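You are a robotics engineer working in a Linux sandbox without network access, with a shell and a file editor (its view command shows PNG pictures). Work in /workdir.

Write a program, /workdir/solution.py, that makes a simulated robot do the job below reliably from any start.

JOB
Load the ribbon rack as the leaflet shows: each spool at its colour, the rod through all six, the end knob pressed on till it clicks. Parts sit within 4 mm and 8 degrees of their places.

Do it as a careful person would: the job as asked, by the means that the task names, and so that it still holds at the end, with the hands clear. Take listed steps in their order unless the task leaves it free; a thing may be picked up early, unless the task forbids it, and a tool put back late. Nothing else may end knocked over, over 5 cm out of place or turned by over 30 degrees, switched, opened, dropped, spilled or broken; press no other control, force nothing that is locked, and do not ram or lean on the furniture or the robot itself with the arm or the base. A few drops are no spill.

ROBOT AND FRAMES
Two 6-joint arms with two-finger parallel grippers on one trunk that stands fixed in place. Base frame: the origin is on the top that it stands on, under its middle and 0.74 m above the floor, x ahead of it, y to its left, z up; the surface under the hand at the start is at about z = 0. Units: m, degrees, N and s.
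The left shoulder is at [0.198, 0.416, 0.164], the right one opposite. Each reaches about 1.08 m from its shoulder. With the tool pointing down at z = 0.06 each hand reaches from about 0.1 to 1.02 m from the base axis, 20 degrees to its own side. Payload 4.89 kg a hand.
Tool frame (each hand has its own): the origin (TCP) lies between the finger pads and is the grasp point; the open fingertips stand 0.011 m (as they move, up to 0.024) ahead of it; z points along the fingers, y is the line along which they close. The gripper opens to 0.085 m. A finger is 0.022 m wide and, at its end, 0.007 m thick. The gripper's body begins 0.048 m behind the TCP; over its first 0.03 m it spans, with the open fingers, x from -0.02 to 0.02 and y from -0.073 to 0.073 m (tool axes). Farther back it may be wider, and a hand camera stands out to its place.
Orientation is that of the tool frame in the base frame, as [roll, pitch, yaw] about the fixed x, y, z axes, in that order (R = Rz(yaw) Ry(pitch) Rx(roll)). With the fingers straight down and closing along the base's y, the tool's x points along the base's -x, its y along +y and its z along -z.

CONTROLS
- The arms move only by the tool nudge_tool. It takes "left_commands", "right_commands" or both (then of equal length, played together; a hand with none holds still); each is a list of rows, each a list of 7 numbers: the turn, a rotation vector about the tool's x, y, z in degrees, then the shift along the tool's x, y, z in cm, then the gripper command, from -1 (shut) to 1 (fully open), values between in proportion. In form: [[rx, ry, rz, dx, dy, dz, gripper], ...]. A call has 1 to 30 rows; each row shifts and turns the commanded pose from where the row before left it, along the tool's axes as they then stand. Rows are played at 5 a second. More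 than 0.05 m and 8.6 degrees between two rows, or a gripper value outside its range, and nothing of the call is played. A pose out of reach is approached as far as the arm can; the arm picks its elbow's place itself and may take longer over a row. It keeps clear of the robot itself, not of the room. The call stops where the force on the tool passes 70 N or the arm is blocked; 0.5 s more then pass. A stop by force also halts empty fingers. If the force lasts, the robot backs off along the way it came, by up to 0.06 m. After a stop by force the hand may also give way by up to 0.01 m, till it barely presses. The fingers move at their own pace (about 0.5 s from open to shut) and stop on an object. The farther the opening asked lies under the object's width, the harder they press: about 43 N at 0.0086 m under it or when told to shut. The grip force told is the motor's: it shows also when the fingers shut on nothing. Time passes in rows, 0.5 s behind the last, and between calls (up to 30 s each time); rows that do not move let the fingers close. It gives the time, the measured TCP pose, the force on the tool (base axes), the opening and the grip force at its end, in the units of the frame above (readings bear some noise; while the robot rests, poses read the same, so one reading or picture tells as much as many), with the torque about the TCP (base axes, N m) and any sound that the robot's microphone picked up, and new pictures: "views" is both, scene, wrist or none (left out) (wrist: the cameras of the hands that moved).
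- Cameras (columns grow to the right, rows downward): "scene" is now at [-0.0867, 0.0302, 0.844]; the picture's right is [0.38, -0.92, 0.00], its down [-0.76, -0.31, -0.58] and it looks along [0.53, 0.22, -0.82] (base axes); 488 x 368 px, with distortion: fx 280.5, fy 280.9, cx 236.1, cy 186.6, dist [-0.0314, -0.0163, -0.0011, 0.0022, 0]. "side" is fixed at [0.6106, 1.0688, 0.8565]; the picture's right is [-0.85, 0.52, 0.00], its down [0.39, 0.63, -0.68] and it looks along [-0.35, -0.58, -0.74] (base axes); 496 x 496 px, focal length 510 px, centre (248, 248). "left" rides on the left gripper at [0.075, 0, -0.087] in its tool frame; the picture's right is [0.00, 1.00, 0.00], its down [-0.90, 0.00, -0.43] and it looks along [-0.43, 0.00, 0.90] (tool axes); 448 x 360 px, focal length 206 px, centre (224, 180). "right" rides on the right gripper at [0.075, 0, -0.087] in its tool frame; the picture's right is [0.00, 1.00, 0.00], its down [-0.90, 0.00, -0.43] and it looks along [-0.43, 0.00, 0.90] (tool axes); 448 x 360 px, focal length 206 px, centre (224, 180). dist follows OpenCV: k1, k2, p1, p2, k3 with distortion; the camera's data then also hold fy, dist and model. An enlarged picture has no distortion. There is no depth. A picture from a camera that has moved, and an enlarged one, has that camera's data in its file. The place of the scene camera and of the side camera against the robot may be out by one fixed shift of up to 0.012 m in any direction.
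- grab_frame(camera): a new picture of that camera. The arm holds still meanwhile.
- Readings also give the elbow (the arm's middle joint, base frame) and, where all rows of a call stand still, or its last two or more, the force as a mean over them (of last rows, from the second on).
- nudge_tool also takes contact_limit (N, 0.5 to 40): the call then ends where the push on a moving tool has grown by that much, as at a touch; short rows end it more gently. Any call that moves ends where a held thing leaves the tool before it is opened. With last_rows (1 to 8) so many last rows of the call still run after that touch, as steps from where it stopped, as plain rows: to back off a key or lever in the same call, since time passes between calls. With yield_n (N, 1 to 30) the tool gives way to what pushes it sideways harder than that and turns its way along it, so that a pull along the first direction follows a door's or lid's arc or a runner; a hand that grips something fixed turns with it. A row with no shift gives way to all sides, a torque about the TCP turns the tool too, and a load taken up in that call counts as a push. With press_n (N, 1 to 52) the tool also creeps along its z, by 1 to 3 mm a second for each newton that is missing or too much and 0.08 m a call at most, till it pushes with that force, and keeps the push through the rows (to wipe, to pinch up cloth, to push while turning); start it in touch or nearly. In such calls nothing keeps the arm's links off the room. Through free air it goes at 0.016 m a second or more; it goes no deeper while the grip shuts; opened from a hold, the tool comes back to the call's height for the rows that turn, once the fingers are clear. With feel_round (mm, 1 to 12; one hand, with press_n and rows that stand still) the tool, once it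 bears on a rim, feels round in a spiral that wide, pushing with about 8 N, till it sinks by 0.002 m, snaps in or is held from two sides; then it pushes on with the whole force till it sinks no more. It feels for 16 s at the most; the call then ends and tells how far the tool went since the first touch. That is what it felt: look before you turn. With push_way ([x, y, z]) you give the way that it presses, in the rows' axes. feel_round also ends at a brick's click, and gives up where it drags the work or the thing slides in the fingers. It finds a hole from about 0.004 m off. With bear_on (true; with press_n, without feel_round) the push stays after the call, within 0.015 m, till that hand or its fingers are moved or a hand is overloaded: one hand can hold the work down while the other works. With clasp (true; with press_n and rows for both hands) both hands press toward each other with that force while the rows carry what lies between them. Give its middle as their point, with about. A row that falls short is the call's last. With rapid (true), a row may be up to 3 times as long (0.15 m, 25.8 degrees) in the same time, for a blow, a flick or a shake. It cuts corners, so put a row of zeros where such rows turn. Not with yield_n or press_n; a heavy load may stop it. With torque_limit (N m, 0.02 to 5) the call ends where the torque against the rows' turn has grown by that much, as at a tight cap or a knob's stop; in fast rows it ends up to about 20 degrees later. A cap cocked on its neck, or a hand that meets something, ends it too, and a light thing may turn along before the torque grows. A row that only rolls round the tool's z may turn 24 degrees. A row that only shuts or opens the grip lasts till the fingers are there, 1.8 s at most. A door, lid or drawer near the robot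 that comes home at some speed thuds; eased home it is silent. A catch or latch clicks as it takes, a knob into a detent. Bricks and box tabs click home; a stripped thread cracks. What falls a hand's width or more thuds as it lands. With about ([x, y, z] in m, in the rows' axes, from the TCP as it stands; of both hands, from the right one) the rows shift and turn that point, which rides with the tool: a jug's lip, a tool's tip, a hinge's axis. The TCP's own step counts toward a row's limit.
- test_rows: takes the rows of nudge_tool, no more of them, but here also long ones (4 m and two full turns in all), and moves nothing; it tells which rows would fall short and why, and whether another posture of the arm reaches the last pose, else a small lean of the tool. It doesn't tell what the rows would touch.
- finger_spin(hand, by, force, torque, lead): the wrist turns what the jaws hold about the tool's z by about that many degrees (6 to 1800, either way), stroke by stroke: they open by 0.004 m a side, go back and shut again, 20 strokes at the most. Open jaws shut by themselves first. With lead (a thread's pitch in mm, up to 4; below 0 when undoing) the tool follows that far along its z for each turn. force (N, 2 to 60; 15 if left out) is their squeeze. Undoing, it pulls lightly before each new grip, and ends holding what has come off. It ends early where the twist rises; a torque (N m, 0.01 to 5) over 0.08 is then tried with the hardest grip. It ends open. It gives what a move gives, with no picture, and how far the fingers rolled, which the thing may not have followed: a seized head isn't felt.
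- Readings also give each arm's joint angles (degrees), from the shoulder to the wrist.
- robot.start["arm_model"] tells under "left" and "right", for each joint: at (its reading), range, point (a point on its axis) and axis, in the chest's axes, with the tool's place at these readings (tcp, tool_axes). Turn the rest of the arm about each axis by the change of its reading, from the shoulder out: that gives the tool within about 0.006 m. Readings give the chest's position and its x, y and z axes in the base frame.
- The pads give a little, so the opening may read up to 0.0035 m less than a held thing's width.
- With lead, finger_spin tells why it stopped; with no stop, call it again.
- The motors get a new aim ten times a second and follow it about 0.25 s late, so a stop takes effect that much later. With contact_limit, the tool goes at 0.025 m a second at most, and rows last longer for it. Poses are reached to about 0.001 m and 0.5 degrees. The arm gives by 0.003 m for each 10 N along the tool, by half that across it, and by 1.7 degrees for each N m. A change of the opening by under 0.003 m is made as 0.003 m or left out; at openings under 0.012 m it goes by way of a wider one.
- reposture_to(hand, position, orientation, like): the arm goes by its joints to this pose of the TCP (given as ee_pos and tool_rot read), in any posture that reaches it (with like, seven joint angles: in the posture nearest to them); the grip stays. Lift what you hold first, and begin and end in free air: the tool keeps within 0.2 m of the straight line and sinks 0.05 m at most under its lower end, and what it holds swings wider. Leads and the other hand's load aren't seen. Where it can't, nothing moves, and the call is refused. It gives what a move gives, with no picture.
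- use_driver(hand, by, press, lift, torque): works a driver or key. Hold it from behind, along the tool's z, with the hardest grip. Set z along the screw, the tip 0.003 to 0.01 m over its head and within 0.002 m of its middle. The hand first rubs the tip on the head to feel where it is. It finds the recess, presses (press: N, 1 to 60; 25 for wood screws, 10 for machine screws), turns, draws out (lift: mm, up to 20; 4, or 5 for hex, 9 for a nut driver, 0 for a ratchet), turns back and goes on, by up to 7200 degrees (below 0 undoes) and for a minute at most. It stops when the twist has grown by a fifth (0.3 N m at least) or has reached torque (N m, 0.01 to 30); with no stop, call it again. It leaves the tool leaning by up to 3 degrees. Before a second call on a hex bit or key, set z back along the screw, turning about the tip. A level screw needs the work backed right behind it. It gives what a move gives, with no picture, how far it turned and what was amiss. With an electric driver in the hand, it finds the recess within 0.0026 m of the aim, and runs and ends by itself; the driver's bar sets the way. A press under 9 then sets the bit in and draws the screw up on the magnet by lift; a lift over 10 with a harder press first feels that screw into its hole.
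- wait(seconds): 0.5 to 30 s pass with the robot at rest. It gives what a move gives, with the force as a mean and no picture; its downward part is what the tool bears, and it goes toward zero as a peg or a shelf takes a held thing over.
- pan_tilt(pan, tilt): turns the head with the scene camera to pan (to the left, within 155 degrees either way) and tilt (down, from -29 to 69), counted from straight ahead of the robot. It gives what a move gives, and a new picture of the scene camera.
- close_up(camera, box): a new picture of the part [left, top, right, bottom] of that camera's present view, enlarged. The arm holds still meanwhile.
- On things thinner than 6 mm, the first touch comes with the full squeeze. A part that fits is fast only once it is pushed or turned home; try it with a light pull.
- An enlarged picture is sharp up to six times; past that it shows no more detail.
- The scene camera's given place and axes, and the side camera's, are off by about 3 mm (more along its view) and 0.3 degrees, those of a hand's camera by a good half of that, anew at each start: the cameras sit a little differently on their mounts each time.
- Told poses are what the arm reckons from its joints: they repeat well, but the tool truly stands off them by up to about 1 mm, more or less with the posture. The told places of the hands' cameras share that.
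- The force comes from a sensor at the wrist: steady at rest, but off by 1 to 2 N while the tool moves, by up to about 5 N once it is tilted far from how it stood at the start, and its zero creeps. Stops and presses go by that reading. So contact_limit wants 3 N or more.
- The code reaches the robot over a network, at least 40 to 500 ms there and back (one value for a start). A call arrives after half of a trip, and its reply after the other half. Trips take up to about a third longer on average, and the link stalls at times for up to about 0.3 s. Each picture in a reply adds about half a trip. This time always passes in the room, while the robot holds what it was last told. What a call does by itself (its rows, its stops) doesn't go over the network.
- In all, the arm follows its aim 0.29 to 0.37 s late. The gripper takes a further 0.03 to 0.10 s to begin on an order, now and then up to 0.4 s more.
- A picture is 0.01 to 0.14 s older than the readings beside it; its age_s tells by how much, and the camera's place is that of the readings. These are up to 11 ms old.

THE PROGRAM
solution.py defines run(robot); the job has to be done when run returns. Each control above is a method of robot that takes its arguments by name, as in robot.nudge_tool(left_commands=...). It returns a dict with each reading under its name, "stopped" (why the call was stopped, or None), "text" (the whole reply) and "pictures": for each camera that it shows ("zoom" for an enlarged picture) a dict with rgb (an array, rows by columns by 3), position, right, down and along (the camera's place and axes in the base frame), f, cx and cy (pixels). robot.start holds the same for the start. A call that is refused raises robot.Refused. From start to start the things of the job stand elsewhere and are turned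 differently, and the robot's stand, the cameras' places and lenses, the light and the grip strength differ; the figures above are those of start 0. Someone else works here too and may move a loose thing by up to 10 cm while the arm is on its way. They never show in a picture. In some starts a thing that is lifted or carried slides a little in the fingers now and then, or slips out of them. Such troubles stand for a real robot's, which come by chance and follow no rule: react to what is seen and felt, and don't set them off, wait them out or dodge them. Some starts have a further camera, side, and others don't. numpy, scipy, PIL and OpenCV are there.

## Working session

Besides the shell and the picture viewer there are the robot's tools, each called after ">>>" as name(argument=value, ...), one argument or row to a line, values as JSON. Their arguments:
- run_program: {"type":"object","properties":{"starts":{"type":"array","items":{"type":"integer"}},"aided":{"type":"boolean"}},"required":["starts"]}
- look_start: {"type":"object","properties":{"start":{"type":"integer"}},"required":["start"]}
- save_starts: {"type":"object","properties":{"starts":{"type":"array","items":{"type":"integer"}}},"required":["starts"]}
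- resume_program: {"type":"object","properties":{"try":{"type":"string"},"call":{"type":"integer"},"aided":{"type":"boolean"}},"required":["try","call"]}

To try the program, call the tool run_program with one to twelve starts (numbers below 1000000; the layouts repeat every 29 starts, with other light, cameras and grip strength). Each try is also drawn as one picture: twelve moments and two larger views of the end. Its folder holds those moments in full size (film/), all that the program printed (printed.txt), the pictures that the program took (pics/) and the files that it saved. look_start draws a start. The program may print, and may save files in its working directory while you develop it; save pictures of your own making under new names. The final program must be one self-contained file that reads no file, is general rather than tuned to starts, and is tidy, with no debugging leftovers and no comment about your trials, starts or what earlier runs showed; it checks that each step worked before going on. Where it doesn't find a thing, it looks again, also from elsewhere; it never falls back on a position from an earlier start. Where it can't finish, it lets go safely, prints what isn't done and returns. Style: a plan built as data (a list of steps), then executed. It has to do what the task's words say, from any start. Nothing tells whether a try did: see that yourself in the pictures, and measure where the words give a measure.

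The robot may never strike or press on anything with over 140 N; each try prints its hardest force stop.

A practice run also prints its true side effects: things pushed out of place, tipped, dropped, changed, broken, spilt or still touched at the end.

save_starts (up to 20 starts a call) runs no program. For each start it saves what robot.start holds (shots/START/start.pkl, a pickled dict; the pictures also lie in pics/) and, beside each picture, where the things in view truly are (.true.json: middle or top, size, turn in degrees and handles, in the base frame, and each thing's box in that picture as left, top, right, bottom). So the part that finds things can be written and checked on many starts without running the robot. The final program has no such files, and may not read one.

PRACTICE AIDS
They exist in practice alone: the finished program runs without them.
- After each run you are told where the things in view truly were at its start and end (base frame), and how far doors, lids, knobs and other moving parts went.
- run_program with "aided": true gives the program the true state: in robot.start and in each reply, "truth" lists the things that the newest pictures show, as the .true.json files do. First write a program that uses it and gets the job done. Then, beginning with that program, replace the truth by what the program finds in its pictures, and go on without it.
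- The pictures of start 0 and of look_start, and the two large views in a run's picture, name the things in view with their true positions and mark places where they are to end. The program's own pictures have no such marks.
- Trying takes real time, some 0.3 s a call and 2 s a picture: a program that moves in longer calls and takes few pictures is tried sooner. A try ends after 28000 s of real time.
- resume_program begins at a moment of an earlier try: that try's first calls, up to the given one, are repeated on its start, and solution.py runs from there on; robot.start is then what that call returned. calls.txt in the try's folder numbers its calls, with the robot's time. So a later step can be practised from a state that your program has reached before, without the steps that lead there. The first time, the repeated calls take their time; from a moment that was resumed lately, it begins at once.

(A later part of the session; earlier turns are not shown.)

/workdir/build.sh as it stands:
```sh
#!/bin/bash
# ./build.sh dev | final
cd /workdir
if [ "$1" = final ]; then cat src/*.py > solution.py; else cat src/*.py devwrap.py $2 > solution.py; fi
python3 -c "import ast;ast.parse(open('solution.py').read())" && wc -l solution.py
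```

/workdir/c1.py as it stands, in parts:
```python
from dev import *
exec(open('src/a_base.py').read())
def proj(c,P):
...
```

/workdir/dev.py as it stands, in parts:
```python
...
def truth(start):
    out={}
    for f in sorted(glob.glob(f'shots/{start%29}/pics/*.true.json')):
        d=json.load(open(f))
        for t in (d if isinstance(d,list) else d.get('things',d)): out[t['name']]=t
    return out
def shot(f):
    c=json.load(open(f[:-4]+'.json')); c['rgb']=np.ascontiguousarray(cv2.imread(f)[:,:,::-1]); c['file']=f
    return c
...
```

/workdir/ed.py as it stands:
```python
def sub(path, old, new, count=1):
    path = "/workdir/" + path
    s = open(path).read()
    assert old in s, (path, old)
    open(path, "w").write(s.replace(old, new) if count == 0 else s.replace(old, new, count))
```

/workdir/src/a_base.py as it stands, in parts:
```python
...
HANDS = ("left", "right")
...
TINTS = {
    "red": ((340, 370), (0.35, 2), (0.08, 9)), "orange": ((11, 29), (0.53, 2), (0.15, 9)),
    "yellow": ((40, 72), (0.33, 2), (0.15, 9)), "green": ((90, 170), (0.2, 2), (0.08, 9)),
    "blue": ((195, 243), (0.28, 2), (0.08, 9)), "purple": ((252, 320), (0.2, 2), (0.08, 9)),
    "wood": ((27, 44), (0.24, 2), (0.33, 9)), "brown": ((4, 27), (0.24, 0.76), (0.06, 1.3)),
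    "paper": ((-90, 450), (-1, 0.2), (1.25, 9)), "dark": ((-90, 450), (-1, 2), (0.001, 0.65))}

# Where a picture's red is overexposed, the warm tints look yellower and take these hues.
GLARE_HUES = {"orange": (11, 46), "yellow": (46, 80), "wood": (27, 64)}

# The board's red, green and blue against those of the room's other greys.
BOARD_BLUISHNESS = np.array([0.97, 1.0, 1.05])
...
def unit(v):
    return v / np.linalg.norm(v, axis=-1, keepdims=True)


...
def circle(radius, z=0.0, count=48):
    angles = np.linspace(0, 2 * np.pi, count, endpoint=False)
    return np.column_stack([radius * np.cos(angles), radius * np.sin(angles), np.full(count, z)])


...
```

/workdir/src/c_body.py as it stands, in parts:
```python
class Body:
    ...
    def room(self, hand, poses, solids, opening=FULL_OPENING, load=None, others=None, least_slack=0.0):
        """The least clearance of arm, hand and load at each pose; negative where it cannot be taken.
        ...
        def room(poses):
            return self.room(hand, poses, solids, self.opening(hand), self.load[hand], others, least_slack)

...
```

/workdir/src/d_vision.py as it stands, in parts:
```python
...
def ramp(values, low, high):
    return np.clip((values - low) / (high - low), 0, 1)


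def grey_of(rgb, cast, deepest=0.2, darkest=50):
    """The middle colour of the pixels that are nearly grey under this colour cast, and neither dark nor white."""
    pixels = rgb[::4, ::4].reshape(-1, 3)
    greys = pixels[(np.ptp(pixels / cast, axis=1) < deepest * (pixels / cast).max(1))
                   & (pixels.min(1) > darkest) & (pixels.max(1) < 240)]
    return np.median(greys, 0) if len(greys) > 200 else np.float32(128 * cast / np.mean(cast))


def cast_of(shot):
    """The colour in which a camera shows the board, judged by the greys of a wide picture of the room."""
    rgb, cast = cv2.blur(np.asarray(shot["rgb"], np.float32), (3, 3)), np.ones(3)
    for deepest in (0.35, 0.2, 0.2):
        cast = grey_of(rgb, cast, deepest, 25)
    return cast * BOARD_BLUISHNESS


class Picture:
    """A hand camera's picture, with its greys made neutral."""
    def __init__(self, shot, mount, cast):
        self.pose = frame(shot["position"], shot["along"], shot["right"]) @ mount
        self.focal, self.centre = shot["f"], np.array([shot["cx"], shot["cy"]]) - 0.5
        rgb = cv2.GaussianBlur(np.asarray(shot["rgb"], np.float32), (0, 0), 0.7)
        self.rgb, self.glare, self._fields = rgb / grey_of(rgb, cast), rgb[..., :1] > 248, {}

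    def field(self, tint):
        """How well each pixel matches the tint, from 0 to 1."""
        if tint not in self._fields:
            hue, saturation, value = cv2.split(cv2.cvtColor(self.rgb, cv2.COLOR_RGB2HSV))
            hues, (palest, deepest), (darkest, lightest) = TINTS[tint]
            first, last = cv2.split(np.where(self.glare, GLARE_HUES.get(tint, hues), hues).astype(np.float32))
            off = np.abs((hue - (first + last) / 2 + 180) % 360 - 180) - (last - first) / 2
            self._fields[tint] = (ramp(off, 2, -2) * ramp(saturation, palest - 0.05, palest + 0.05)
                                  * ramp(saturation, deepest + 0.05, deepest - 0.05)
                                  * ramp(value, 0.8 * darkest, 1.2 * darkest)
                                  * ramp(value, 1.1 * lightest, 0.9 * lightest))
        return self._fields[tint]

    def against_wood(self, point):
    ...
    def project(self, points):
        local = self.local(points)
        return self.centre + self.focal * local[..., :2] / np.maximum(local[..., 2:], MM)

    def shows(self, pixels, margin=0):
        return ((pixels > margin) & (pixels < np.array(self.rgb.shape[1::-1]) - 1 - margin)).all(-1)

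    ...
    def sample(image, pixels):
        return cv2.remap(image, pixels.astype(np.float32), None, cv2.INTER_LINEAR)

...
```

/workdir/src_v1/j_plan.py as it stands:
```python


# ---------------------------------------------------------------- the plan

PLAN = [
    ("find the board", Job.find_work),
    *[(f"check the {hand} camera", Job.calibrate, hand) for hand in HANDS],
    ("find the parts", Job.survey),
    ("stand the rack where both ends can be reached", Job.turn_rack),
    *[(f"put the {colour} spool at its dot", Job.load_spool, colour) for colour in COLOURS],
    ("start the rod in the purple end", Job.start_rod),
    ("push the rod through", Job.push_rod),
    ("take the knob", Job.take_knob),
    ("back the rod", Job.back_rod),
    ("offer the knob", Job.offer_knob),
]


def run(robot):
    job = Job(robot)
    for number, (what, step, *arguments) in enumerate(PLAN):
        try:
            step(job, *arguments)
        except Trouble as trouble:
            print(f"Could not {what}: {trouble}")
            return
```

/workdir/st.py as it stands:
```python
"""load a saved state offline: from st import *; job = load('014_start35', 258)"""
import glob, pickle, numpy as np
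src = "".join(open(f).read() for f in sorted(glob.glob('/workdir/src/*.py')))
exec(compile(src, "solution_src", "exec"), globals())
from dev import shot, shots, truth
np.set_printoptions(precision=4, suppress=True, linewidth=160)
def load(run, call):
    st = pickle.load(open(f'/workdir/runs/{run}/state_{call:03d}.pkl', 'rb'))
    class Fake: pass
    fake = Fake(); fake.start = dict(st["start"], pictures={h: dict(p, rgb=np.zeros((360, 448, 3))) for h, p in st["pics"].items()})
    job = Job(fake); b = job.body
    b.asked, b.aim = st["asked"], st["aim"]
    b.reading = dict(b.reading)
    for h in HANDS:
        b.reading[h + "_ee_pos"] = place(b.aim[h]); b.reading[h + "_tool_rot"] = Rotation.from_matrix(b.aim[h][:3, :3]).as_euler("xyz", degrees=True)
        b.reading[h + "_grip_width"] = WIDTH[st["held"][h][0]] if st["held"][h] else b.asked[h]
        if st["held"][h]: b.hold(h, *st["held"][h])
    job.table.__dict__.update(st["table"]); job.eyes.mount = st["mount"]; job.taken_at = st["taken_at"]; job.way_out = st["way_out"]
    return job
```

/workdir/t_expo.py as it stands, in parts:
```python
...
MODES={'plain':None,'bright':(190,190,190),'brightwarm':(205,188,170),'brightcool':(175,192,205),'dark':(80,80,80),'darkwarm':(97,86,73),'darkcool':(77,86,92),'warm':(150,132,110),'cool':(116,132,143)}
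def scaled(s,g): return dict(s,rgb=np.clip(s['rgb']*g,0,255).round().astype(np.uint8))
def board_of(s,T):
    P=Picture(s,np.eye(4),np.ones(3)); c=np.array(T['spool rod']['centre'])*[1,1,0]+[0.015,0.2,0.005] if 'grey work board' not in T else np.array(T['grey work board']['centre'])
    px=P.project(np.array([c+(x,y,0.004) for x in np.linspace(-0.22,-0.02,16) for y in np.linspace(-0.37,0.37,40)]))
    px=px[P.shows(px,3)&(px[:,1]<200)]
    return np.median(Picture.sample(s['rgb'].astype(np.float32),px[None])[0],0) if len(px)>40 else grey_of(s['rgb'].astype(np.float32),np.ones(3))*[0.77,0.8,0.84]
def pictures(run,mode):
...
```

```bash
cd /workdir && cat > /tmp/t8.py <<'EOF'
from t_expo import *
tiles=[]
for run,mode,name in (('runs/034_start358','bright','orange'),('runs/034_start231','brightwarm','orange'),('runs/029_start214','brightcool','yellow'),('runs/028_start203','brightcool','orange')):
    T,W,Z=pictures(run,mode); c=np.array(T[name+' ribbon spool']['centre']); ring=circle(0.0215,0,24)+c+[0,0,0.013]
    for P in Z:
        if P.shows(P.project(ring)).all():
            v=np.median(Picture.sample(P.rgb,P.project(ring)[None])[0],0)
            print(run[-3:],mode,name,v.round(2),cv2.cvtColor(v[None,None],cv2.COLOR_RGB2HSV)[0,0].round(2),'max',P.rgb.max((0,1)).round(2),'glare',Picture.sample(P.glare.astype(np.float32),P.project(ring)[None]).mean())
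            tiles.append(np.vstack([np.clip(P.rgb*150,0,255),np.dstack([P.field(name)*255]*3)]).astype(np.uint8))
cv2.imwrite('v/a.png',cv2.resize(np.hstack(tiles),None,fx=0.8,fy=0.8)[:,:,::-1])
EOF
PYTHONPATH=.:$PYTHONPATH python3 /tmp/t8.py
```

```text
358 bright orange [1.49 1.24 0.73] [39.92  0.51  1.49] max [1.49 1.56 1.7 ] glare 1.0
231 brightwarm orange [1.26 1.04 0.54] [41.72  0.57  1.26] max [1.26 1.38 1.45] glare 1.0
214 brightcool yellow [1.56 1.39 0.86] [45.03  0.45  1.56] max [1.56 1.39 1.28] glare 1.0
203 brightcool orange [1.29 1.06 0.79] [33.37  0.39  1.29] max [1.29 1.46 1.84] glare 1.0
```

View /workdir/v/a.png

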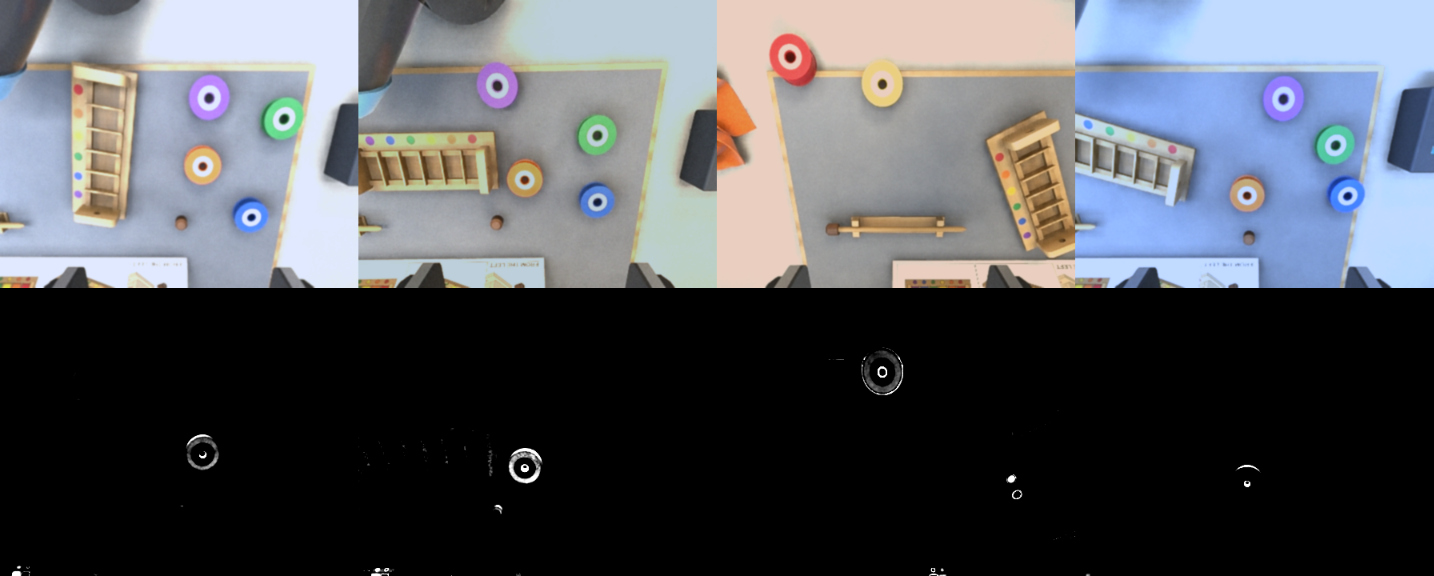

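```bash
cd /workdir && cat > /tmp/t9.py <<'EOF'
from t_expo import *
def body_cast(rgb):
    return np.asarray(rgb,float)[335:,170:280].reshape(-1,3).mean(0)
def finger_cast(rgb):
    a=np.asarray(rgb,float); return np.concatenate([a[310:,70:125],a[310:,323:378]]).reshape(-1,3).mean(0)
def low_cast(rgb):
    px=np.asarray(rgb,float)[270:].reshape(-1,3); v=px.max(1); return px[(v<np.median(v))].mean(0)
R=collections.defaultdict(list)
for run in sorted(glob.glob('runs/*_start*')):
    if int(run[5:8])<14: continue
    T=truth(int(run.split('start')[1]))
    if 'grey work board' not in T: continue
    for h in HANDS:
        fs=[f for f in sorted(glob.glob(run+f'/pics/*_{h}.png'))][:2]
        if len(fs)<2 or '/000' not in fs[0]: continue
        s=shot(fs[1]); P=Picture(s,np.eye(4),np.ones(3)); c=np.array(T['grey work board']['centre'])
        px=P.project(np.array([c+(x,y,0.004) for x in np.linspace(-0.2,0.03,12) for y in np.linspace(-0.35,0.35,24)])); px=px[P.shows(px,3)&(px[:,1]<200)]
        if len(px)<60: continue
        v=np.median(Picture.sample(s['rgb'].astype(np.float32),px[None])[0],0); s0=shot(fs[0])
        for n,c in (('room',cast_of(s0)),('body',body_cast(s0['rgb'])),('finger',finger_cast(s0['rgb'])),('low',low_cast(s0['rgb']))):
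            w=v/c; R[n].append((w[0]/w[1],w[2]/w[1],c.mean()))
for n,a in R.items(): print(n,np.percentile(a,[0,5,50,95,100],axis=0).round(3).T.tolist())
for run,mode in (('runs/028_start203','brightcool'),('runs/034_start358','bright')):
    T=truth(int(run[-3:]))
    for s in [shot(f) for f in sorted(glob.glob(run+'/pics/*.png')) if '/000' not in f][:2]:
        h=s['file'].split('_')[-1][:-4]; g=np.array(MODES[mode])/board_of(s,T); s0=scaled(shot(run+f'/pics/000_{h}.png'),g)
        print(run,h,g.round(2),unit(cast_of(s0)).round(3),unit(low_cast(s0['rgb'])).round(3),unit(np.array(MODES[mode],float)).round(3))
EOF
PYTHONPATH=.:$PYTHONPATH python3 /tmp/t9.py
```

```text
room [[0.978, 0.986, 1.018, 1.039, 1.049], [0.939, 0.949, 0.982, 1.032, 1.07], [98.39, 108.802, 135.632, 159.919, 169.306]]
body [[0.897, 0.902, 0.935, 0.979, 0.994], [0.986, 1.013, 1.1, 1.159, 1.197], [21.951, 22.81, 29.843, 40.37, 49.828]]
finger [[0.903, 0.91, 0.956, 1.0, 1.014], [0.98, 1.003, 1.072, 1.131, 1.173], [28.465, 29.874, 43.788, 79.451, 110.999]]
low [[0.884, 0.9, 0.94, 0.986, 1.015], [0.971, 0.998, 1.082, 1.159, 1.194], [18.227, 19.197, 26.488, 37.978, 46.285]]
runs/028_start203 right [1.22 1.3  1.4 ] [0.521 0.579 0.627] [0.547 0.585 0.6  ] [0.529 0.58  0.619]
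runs/028_start203 left [1.16 1.3  1.47] [0.652 0.594 0.471] [0.551 0.586 0.594] [0.529 0.58  0.619]
runs/034_start358 right [1.51 1.44 1.37] [0.574 0.581 0.577] [0.61  0.574 0.546] [0.577 0.577 0.577]
runs/034_start358 left [1.67 1.67 1.67] [0.636 0.582 0.506] [0.647 0.576 0.499] [0.577 0.577 0.577]
```

```bash
cd /workdir && cat > /tmp/e5.py <<'EOF'
from ed import sub
sub('src/d_vision.py', 'def grey_of(rgb, cast, deepest=0.2, darkest=50):', 'def grey_of(rgb, cast, darkest=50):')
sub('src/d_vision.py', '< deepest * (pixels / cast).max(1))', '< 0.2 * (pixels / cast).max(1))')
sub('src/d_vision.py', '''    """The colour in which a camera shows the board, judged by the greys of a wide picture of the room."""
    rgb, cast = cv2.blur(np.asarray(shot["rgb"], np.float32), (3, 3)), np.ones(3)
    for deepest in (0.35, 0.2, 0.2):
        cast = grey_of(rgb, cast, deepest, 25)
    return cast * BOARD_BLUISHNESS
''', '''    """The colour in which a camera shows the board, judged by the gripper and the other greys of a wide picture."""
    rgb = cv2.blur(np.asarray(shot["rgb"], np.float32), (3, 3))
    rows, columns, _ = rgb.shape
    gripper = rgb[-rows // 15:, columns * 3 // 8:columns * 5 // 8].mean((0, 1)) + 1
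    return grey_of(rgb, grey_of(rgb, gripper, 25), 25) * BOARD_BLUISHNESS
''')
sub('src/d_vision.py', '''        self.rgb, self.glare, self._fields = rgb / grey_of(rgb, cast), rgb[..., :1] > 248, {}
''', '''        balanced, clipped = rgb / grey_of(rgb, cast), ramp(rgb, 246, 253)
        self.rgb = balanced + clipped * (balanced.max(-1, keepdims=True) - balanced)
        self.glare, self._fields = clipped[..., 0] > 0.3, {}
''')
sub('src/d_vision.py', '''            hue, saturation, value = cv2.split(cv2.cvtColor(self.rgb, cv2.COLOR_RGB2HSV))
            hues, (palest, deepest), (darkest, lightest) = TINTS[tint]
            first, last = cv2.split(np.where(self.glare, GLARE_HUES.get(tint, hues), hues).astype(np.float32))
            off = np.abs((hue - (first + last) / 2 + 180) % 360 - 180) - (last - first) / 2
            self._fields[tint] = (ramp(off, 2, -2) * ramp(saturation, palest - 0.05, palest + 0.05)
                                  * ramp(saturation, deepest + 0.05, deepest - 0.05)
                                  * ramp(value, 0.8 * darkest, 1.2 * darkest)
                                  * ramp(value, 1.1 * lightest, 0.9 * lightest))
        return self._fields[tint]
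''', '''            hsv = cv2.cvtColor(self.rgb, cv2.COLOR_RGB2HSV)
            self._fields[tint] = likeness(hsv, TINTS[tint])
            self._fields[tint][self.glare] = likeness(hsv[self.glare], GLARE_TINTS.get(tint, TINTS[tint]))
        return self._fields[tint]
''')
sub('src/d_vision.py', '''def grey_of(''', '''def likeness(hsv, ranges):
    """How well colours lie within the ranges of hue, saturation and brightness, from 0 to 1."""
    (first, last), (palest, deepest), (darkest, lightest) = ranges
    hue, saturation, value = np.moveaxis(hsv, -1, 0)
    off = np.abs((hue - (first + last) / 2 + 180) % 360 - 180) - (last - first) / 2
    return (ramp(off, 2, -2) * ramp(saturation, palest - 0.05, palest + 0.05)
            * ramp(saturation, deepest + 0.05, deepest - 0.05)
            * ramp(value, 0.8 * darkest, 1.2 * darkest) * ramp(value, 1.1 * lightest, 0.9 * lightest))


def grey_of(''')
sub('src/a_base.py', '''# Where a picture's red is overexposed, the warm tints look yellower and take these hues.
GLARE_HUES = {"orange": (11, 46), "yellow": (46, 80), "wood": (27, 64)}
''', '''# Where a picture's red is overexposed, the warm tints look yellower and paler.
GLARE_TINTS = {"orange": ((11, 48), (0.47, 2), (0.15, 9)), "yellow": ((48, 80), (0.33, 2), (0.15, 9)),
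               "wood": ((27, 64), (0.2, 2), (0.33, 9))}
''')
EOF
PYTHONPATH=.:$PYTHONPATH python3 /tmp/e5.py; PYTHONPATH=.:$PYTHONPATH python3 /tmp/t9.py | grep -v "^body\|^finger\|^low"; time OMP_NUM_THREADS=1 OPENBLAS_NUM_THREADS=1 python3 t_expo.py 2>&1 | tail -20
```

```text
room [[0.978, 0.983, 1.018, 1.039, 1.049], [0.939, 0.949, 0.981, 1.033, 1.07], [98.387, 108.815, 135.632, 159.919, 169.25]]
runs/028_start203 right [1.22 1.3  1.4 ] [0.521 0.579 0.628] [0.547 0.585 0.6  ] [0.529 0.58  0.619]
runs/028_start203 left [1.16 1.3  1.47] [0.521 0.58  0.627] [0.551 0.586 0.594] [0.529 0.58  0.619]
runs/034_start358 right [1.51 1.44 1.37] [0.574 0.581 0.577] [0.61  0.574 0.546] [0.577 0.577 0.577]
runs/034_start358 left [1.67 1.67 1.67] [0.639 0.583 0.502] [0.647 0.576 0.499] [0.577 0.577 0.577]
plain 29 []
bright 29 [('358', 'orange-none')]
brightwarm 29 [('358', 'board')]
brightcool 29 []
dark 29 []
darkwarm 29 []
darkcool 29 []
warm 29 []
cool 29 []
real	2m27.224s
user	4m44.721s
sys	0m4.832s
```

```bash
cd /workdir && ./build.sh final && awk 'length>120' solution.py && wc -l solution.py && md5sum solution.py && python3 -c "import solution" && ls
```

```text
2034 solution.py
2034 solution.py
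ec9a9652715b9eaf6c1b19dabefed017  solution.py
build.sh
c1.py
c2.py
c3.py
c4.py
dev.py
devwrap.py
e1.py
e2.py
e3.py
ed.py
exp.py
lg.sh
m1.py
mont.py
p1.py
p2.py
pic.py
pics
pr.py
q1.py
q2.py
resume.sh
runs
shots
solution.py
solution_v4.py
src
src_v1
src_v2
src_v2b
src_v3
src_v4
st.py
start0
summ.py
summ2.py
t1.py
t2.py
t3.py
t4.py
t5.py
t6.py
t7.py
t8.py
t9.py
t_expo.py
tri.py
v
x_cam.py
x_drop.py
x_hang.py
x_knob.py
x_slip.py
xlib.py
```

>>> run_program(
  starts=[229,218,111,99,95],
)

```text
start 229: the program ran to its end; ended at 625 s after 306 calls; force stops 0; side effects: none; picture: runs/035_start229/film.png
truly, at the start (base frame, m): ribbon rack middle [0.335, 0.359, 0.04], turned -91.0 degrees; red ribbon spool middle [0.289, 0.076, 0.022], turned -140.0 degrees; orange ribbon spool middle [0.364, 0.529, 0.022], turned -69.0 degrees; yellow ribbon spool middle [0.293, 0.183, 0.022], turned 163.0 degrees; green ribbon spool middle [0.216, 0.664, 0.022], turned -121.0 degrees; blue ribbon spool middle [0.379, 0.658, 0.022], turned -91.0 degrees; purple ribbon spool middle [0.253, 0.577, 0.022], turned 166.0 degrees; spool rod middle [0.441, 0.134, 0.03], turned 179.0 degrees; rod end knob middle [0.435, 0.586, 0.02], turned 112.0 degrees; ribbon rack leaflet middle [0.619, 0.332, 0.142], turned -91.0 degrees; rod rest middle [0.44, 0.136, 0.02], turned -91.0 degrees; grey work board middle [0.46, 0.336, 0.005], turned -91.0 degrees; polishing cloth middle [0.285, -0.185, 0.019], its own corners [[0.326, -0.287, 0.002], [0.292, -0.167, 0.001], [0.291, -0.086, 0.001], [0.172, -0.256, 0.001]], 35% lying open
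truly, at the end (base frame, m): ribbon rack middle [0.334, 0.362, 0.04], turned -92.0 degrees; red ribbon spool middle [0.342, 0.442, 0.051], turned -2.0 degrees; orange ribbon spool middle [0.341, 0.41, 0.051], turned 178.0 degrees; yellow ribbon spool middle [0.341, 0.378, 0.051], turned -2.0 degrees; green ribbon spool middle [0.34, 0.346, 0.051], turned 178.0 degrees; blue ribbon spool middle [0.339, 0.314, 0.051], turned 178.0 degrees; purple ribbon spool middle [0.338, 0.282, 0.051], turned -2.0 degrees; spool rod middle [0.34, 0.357, 0.053], turned 178.0 degrees; rod end knob middle [0.343, 0.479, 0.053], turned -2.0 degrees; ribbon rack leaflet middle [0.619, 0.332, 0.142], turned -91.0 degrees; grey work board middle [0.46, 0.336, 0.005], turned -91.0 degrees; polishing cloth middle [0.285, -0.185, 0.019], its own corners [[0.326, -0.287, 0.002], [0.292, -0.167, 0.001], [0.291, -0.086, 0.001], [0.172, -0.256, 0.001]], 35% lying open; rod rest middle [0.44, 0.136, 0.02], turned -91.0 degrees
The rack is loaded and the knob has clicked.

start 218: the program ran to its end; ended at 626 s after 339 calls; force stops 0; side effects: none; picture: runs/035_start218/film.png
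truly, at the start (base frame, m): ribbon rack middle [0.363, 0.376, 0.04], turned 149.0 degrees; red ribbon spool middle [0.239, -0.014, 0.022], turned 124.0 degrees; orange ribbon spool middle [0.385, 0.528, 0.022], turned 157.0 degrees; yellow ribbon spool middle [0.195, 0.183, 0.019], turned 105.0 degrees; green ribbon spool middle [0.26, 0.646, 0.022], turned -95.0 degrees; blue ribbon spool middle [0.426, 0.717, 0.022], turned 92.0 degrees; purple ribbon spool middle [0.284, 0.561, 0.022], turned -90.0 degrees; spool rod middle [0.453, 0.139, 0.03], turned -180.0 degrees; rod end knob middle [0.447, 0.523, 0.02], turned 175.0 degrees; storage label middle [0.267, 0.825, 0.075], turned -90.0 degrees; label feeder middle [0.293, 0.825, 0.038], turned -90.0 degrees; washing soda box middle [0.317, 0.965, 0.018], turned 3.0 degrees; liner box middle [0.317, 1.05, 0.02], turned -2.0 degrees; carton leaflet middle [0.516, 1.14, 0.133], turned -90.0 degrees; rod rest middle [0.452, 0.142, 0.02], turned -90.0 degrees; polishing cloth middle [0.285, -0.185, 0.019], its own corners [[0.326, -0.287, 0.002], [0.292, -0.167, 0.001], [0.291, -0.086, 0.001], [0.172, -0.256, 0.001]], 35% lying open
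truly, at the end (base frame, m): ribbon rack middle [0.37, 0.331, 0.04], turned -102.0 degrees; red ribbon spool middle [0.392, 0.41, 0.051], turned 168.0 degrees; orange ribbon spool middle [0.386, 0.379, 0.051], turned 168.0 degrees; yellow ribbon spool middle [0.379, 0.347, 0.051], turned 168.0 degrees; green ribbon spool middle [0.373, 0.316, 0.051], turned 168.0 degrees; blue ribbon spool middle [0.366, 0.285, 0.051], turned -12.0 degrees; purple ribbon spool middle [0.36, 0.253, 0.051], turned 168.0 degrees; spool rod middle [0.375, 0.326, 0.053], turned 168.0 degrees; rod end knob middle [0.4, 0.446, 0.053], turned -12.0 degrees; ribbon rack leaflet middle [0.625, 0.343, 0.142], turned -90.0 degrees; grey work board middle [0.466, 0.342, 0.005], turned -90.0 degrees; polishing cloth middle [0.285, -0.185, 0.019], its own corners [[0.326, -0.287, 0.002], [0.292, -0.167, 0.001], [0.291, -0.086, 0.001], [0.172, -0.256, 0.001]], 35% lying open; rod rest middle [0.453, 0.142, 0.02], turned -89.0 degrees
Could not put the blue spool at its dot: the blue spool has slipped out of the fingers.
The rack is loaded and the knob has clicked.

start 111: the program ran to its end; ended at 571 s after 321 calls; force stops 0; side effects: none; picture: runs/035_start111/film.png
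truly, at the start (base frame, m): ribbon rack middle [0.334, 0.07, 0.04], turned -91.0 degrees; red ribbon spool middle [0.225, -0.2, 0.022], turned -147.0 degrees; orange ribbon spool middle [0.373, 0.284, 0.022], turned 51.0 degrees; yellow ribbon spool middle [0.197, -0.102, 0.022], turned -5.0 degrees; green ribbon spool middle [0.214, 0.351, 0.022], turned -27.0 degrees; blue ribbon spool middle [0.377, 0.369, 0.022], turned -91.0 degrees; purple ribbon spool middle [0.184, 0.217, 0.018], turned -79.0 degrees; spool rod middle [0.441, -0.155, 0.03], turned 179.0 degrees; rod end knob middle [0.416, 0.177, 0.02], turned 36.0 degrees; ribbon rack leaflet middle [0.619, 0.043, 0.142], turned -91.0 degrees; grey work board middle [0.46, 0.047, 0.005], turned -91.0 degrees; rod rest middle [0.44, -0.153, 0.02], turned -91.0 degrees; storage label middle [0.267, 0.525, 0.075], turned -90.0 degrees; label feeder middle [0.293, 0.525, 0.038], turned -90.0 degrees; carton leaflet middle [0.516, 0.84, 0.133], turned -90.0 degrees; washing soda box middle [0.317, 0.665, 0.018], turned 3.0 degrees
truly, at the end (base frame, m): ribbon rack middle [0.334, 0.073, 0.04], turned -91.0 degrees; red ribbon spool middle [0.341, 0.154, 0.051], turned -1.0 degrees; orange ribbon spool middle [0.341, 0.122, 0.051], turned -1.0 degrees; yellow ribbon spool middle [0.34, 0.089, 0.051], turned -1.0 degrees; green ribbon spool middle [0.339, 0.057, 0.051], turned 179.0 degrees; blue ribbon spool middle [0.339, 0.025, 0.051], turned 179.0 degrees; purple ribbon spool middle [0.338, -0.006, 0.051], turned -1.0 degrees; spool rod middle [0.339, 0.069, 0.053], turned 179.0 degrees; rod end knob middle [0.342, 0.191, 0.053], turned 179.0 degrees; ribbon rack leaflet middle [0.619, 0.043, 0.142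], turned -91.0 degrees; rod rest middle [0.44, -0.153, 0.02], turned -91.0 degrees; grey work board middle [0.46, 0.047, 0.005], turned -91.0 degrees
Could not put the blue spool at its dot: the blue spool has slipped out of the fingers.
The rack is loaded and the knob has clicked.

start 99: the program ran to its end; ended at 569 s after 304 calls; force stops 0; side effects: none; picture: runs/035_start99/film.png
truly, at the start (base frame, m): ribbon rack middle [0.346, 0.36, 0.04], turned -90.0 degrees; red ribbon spool middle [0.313, -0.033, 0.022], turned -104.0 degrees; orange ribbon spool middle [0.39, 0.612, 0.022], turned -176.0 degrees; yellow ribbon spool middle [0.247, 0.1, 0.022], turned -155.0 degrees; green ribbon spool middle [0.3, 0.702, 0.022], turned -175.0 degrees; blue ribbon spool middle [0.398, 0.729, 0.022], turned -87.0 degrees; purple ribbon spool middle [0.278, 0.604, 0.022], turned -116.0 degrees; spool rod middle [0.458, 0.138, 0.03], turned 180.0 degrees; rod end knob middle [0.481, 0.529, 0.02], turned 43.0 degrees; storage label middle [0.267, 0.825, 0.075], turned -90.0 degrees; rod rest middle [0.457, 0.14, 0.02], turned -90.0 degrees; label feeder middle [0.293, 0.825, 0.038], turned -90.0 degrees; washing soda box middle [0.317, 0.965, 0.018], turned 3.0 degrees; liner box middle [0.317, 1.05, 0.02], turned -2.0 degrees; polishing cloth middle [0.285, -0.185, 0.019], its own corners [[0.326, -0.287, 0.002], [0.292, -0.167, 0.001], [0.291, -0.086, 0.001], [0.172, -0.256, 0.001]], 35% lying open; grey work board middle [0.472, 0.34, 0.005], turned -90.0 degrees
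truly, at the end (base frame, m): ribbon rack middle [0.346, 0.363, 0.04], turned -90.0 degrees; red ribbon spool middle [0.352, 0.444, 0.051], turned 180.0 degrees; orange ribbon spool middle [0.352, 0.412, 0.051], turned 180.0 degrees; yellow ribbon spool middle [0.352, 0.38, 0.051], turned 0.0 degrees; green ribbon spool middle [0.351, 0.347, 0.051], turned 180.0 degrees; blue ribbon spool middle [0.351, 0.315, 0.051], turned 180.0 degrees; purple ribbon spool middle [0.351, 0.284, 0.051], turned 180.0 degrees; spool rod middle [0.351, 0.359, 0.053], turned 180.0 degrees; rod end knob middle [0.352, 0.482, 0.053], turned 180.0 degrees; ribbon rack leaflet middle [0.631, 0.34, 0.142], turned -90.0 degrees; grey work board middle [0.472, 0.34, 0.005], turned -90.0 degrees; polishing cloth middle [0.285, -0.185, 0.019], its own corners [[0.326, -0.287, 0.002], [0.292, -0.167, 0.001], [0.291, -0.086, 0.001], [0.172, -0.256, 0.001]], 35% lying open; rod rest middle [0.457, 0.14, 0.02], turned -90.0 degrees
The rack is loaded and the knob has clicked.

start 95: the program ran to its end; ended at 630 s after 325 calls; force stops 0; side effects: none; picture: runs/035_start95/film.png
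truly, at the start (base frame, m): ribbon rack middle [0.353, 0.394, 0.04], turned 170.0 degrees; red ribbon spool middle [0.196, 0.074, 0.019], turned -41.0 degrees; orange ribbon spool middle [0.382, 0.56, 0.022], turned -90.0 degrees; yellow ribbon spool middle [0.29, 0.097, 0.022], turned -111.0 degrees; green ribbon spool middle [0.292, 0.706, 0.022], turned -111.0 degrees; blue ribbon spool middle [0.435, 0.718, 0.022], turned 9.0 degrees; purple ribbon spool middle [0.269, 0.531, 0.022], turned 150.0 degrees; spool rod middle [0.458, 0.138, 0.03], turned 180.0 degrees; rod end knob middle [0.466, 0.521, 0.02], turned 41.0 degrees; storage label middle [0.267, 0.825, 0.075], turned -90.0 degrees; label feeder middle [0.293, 0.825, 0.038], turned -90.0 degrees; washing soda box middle [0.317, 0.965, 0.018], turned 3.0 degrees; liner box middle [0.317, 1.05, 0.02], turned -2.0 degrees; rod rest middle [0.457, 0.14, 0.02], turned -90.0 degrees; polishing cloth middle [0.285, -0.185, 0.019], its own corners [[0.326, -0.287, 0.002], [0.292, -0.167, 0.001], [0.291, -0.086, 0.001], [0.172, -0.256, 0.001]], 35% lying open; carton leaflet middle [0.516, 1.14, 0.133], turned -90.0 degrees
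truly, at the end (base frame, m): ribbon rack middle [0.379, 0.367, 0.04], turned -90.0 degrees; red ribbon spool middle [0.384, 0.448, 0.051], turned 0.0 degrees; orange ribbon spool middle [0.384, 0.416, 0.051], turned -180.0 degrees; yellow ribbon spool middle [0.385, 0.384, 0.051], turned 0.0 degrees; green ribbon spool middle [0.385, 0.351, 0.051], turned -180.0 degrees; blue ribbon spool middle [0.385, 0.319, 0.051], turned 0.0 degrees; purple ribbon spool middle [0.385, 0.287, 0.051], turned 0.0 degrees; spool rod middle [0.385, 0.363, 0.053], turned -179.0 degrees; rod end knob middle [0.384, 0.485, 0.053], turned -179.0 degrees; ribbon rack leaflet middle [0.631, 0.34, 0.142], turned -90.0 degrees; grey work board middle [0.472, 0.34, 0.005], turned -90.0 degrees; polishing cloth middle [0.285, -0.185, 0.019], its own corners [[0.326, -0.287, 0.002], [0.292, -0.167, 0.001], [0.291, -0.086, 0.001], [0.172, -0.256, 0.001]], 35% lying open; rod rest middle [0.457, 0.14, 0.02], turned -90.0 degrees
The rack is loaded and the knob has clicked.
```

View /workdir/runs/035_start229/film.png

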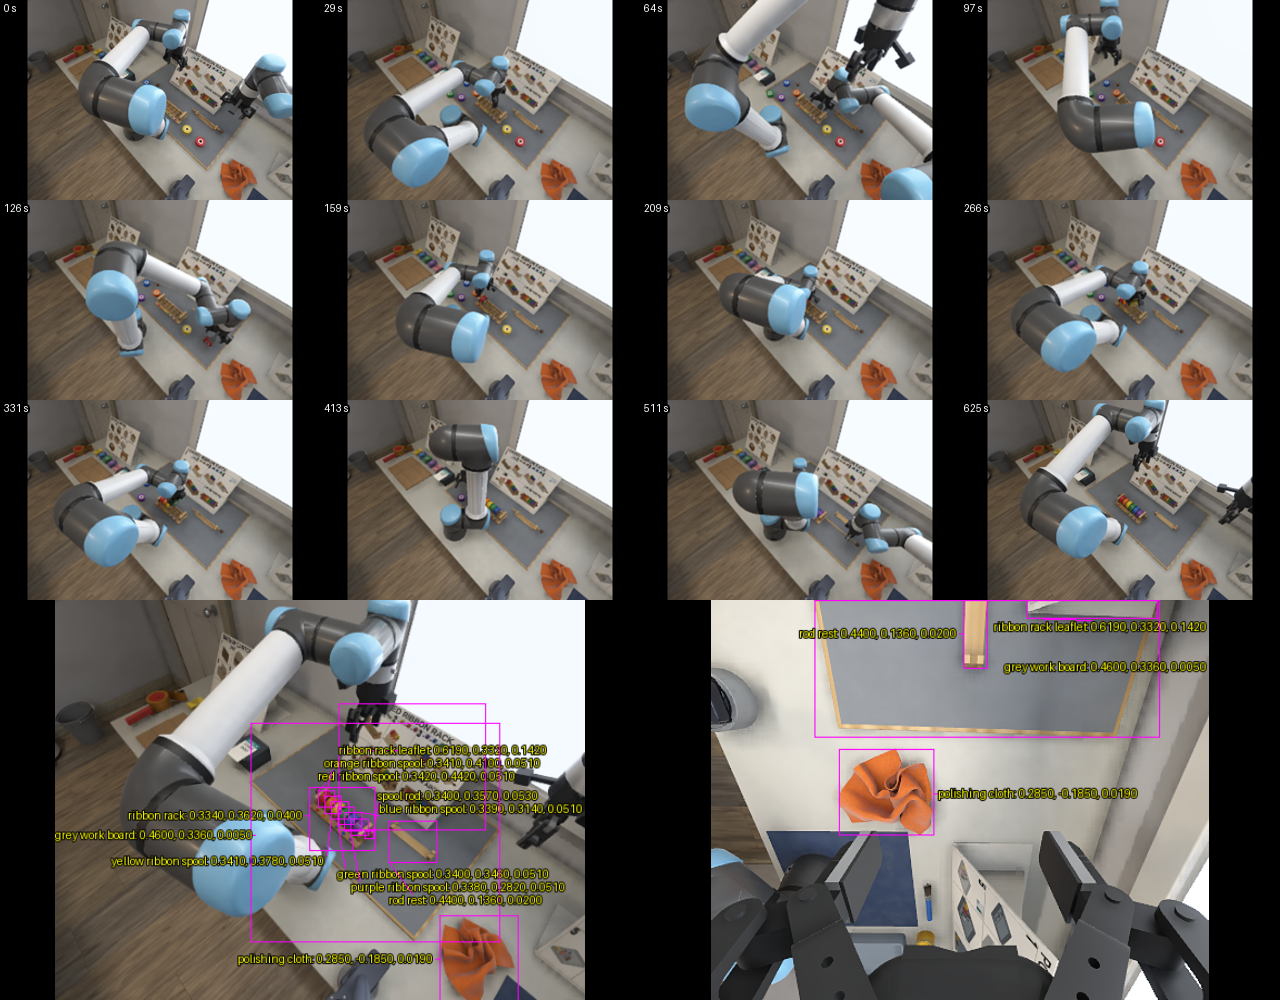

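```bash
cd /workdir && rm -rf src_v5 && cp -r src src_v5 && cp solution.py solution_v5.py && cat src/j_plan.py
```

```text
# ---------------------------------------------------------------- the plan

Step = collections.namedtuple("Step", "what action arguments", defaults=[()])

PLAN = [
    Step("find the board", Job.find_work),
    Step("find the rack", Job.find_rack),
    *[Step(f"check the {hand} camera", Job.calibrate, [hand]) for hand in HANDS],
    Step("find the parts", Job.find_parts),
    Step("stand the rack where both ends can be reached", Job.turn_rack),
    *[Step(f"put the {colour} spool at its dot", Job.load_spool, [colour]) for colour in COLOURS],
    Step("check the six spools", Job.check_spools),
    Step("start the rod in the purple end", Job.start_rod),
    Step("push the rod through", Job.push_rod),
    Step("press the knob on at the red end", Job.fit_knob),
    Step("check the knob", Job.check_knob),
    Step("take the hands clear", Job.withdraw),
]
RETREAT = [Step("let go", Job.let_go), Step("take the hands clear", Job.withdraw)]
ATTEMPTS = 8


def run(robot):
    """Work through the plan. After a trouble, retreat and go through it again: finished steps pass at once."""
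    job, steps = Job(robot), collections.deque(PLAN)
    failures = collections.Counter()
    while steps:
        step = steps.popleft()
        try:
            step.action(job, *step.arguments)
        except (Trouble, ValueError, cv2.error) as trouble:
            print(f"Could not {step.what}: {trouble}.")
            failures[step.what] += 1
            if max(failures.values()) < ATTEMPTS:
                steps = collections.deque(RETREAT + PLAN)
            elif failures[step.what] == ATTEMPTS:
                steps = collections.deque(RETREAT)
    undone = job.undone()
    print("Not done: " + "; ".join(undone) + "." if undone else "The rack is loaded and the knob has clicked.")
```

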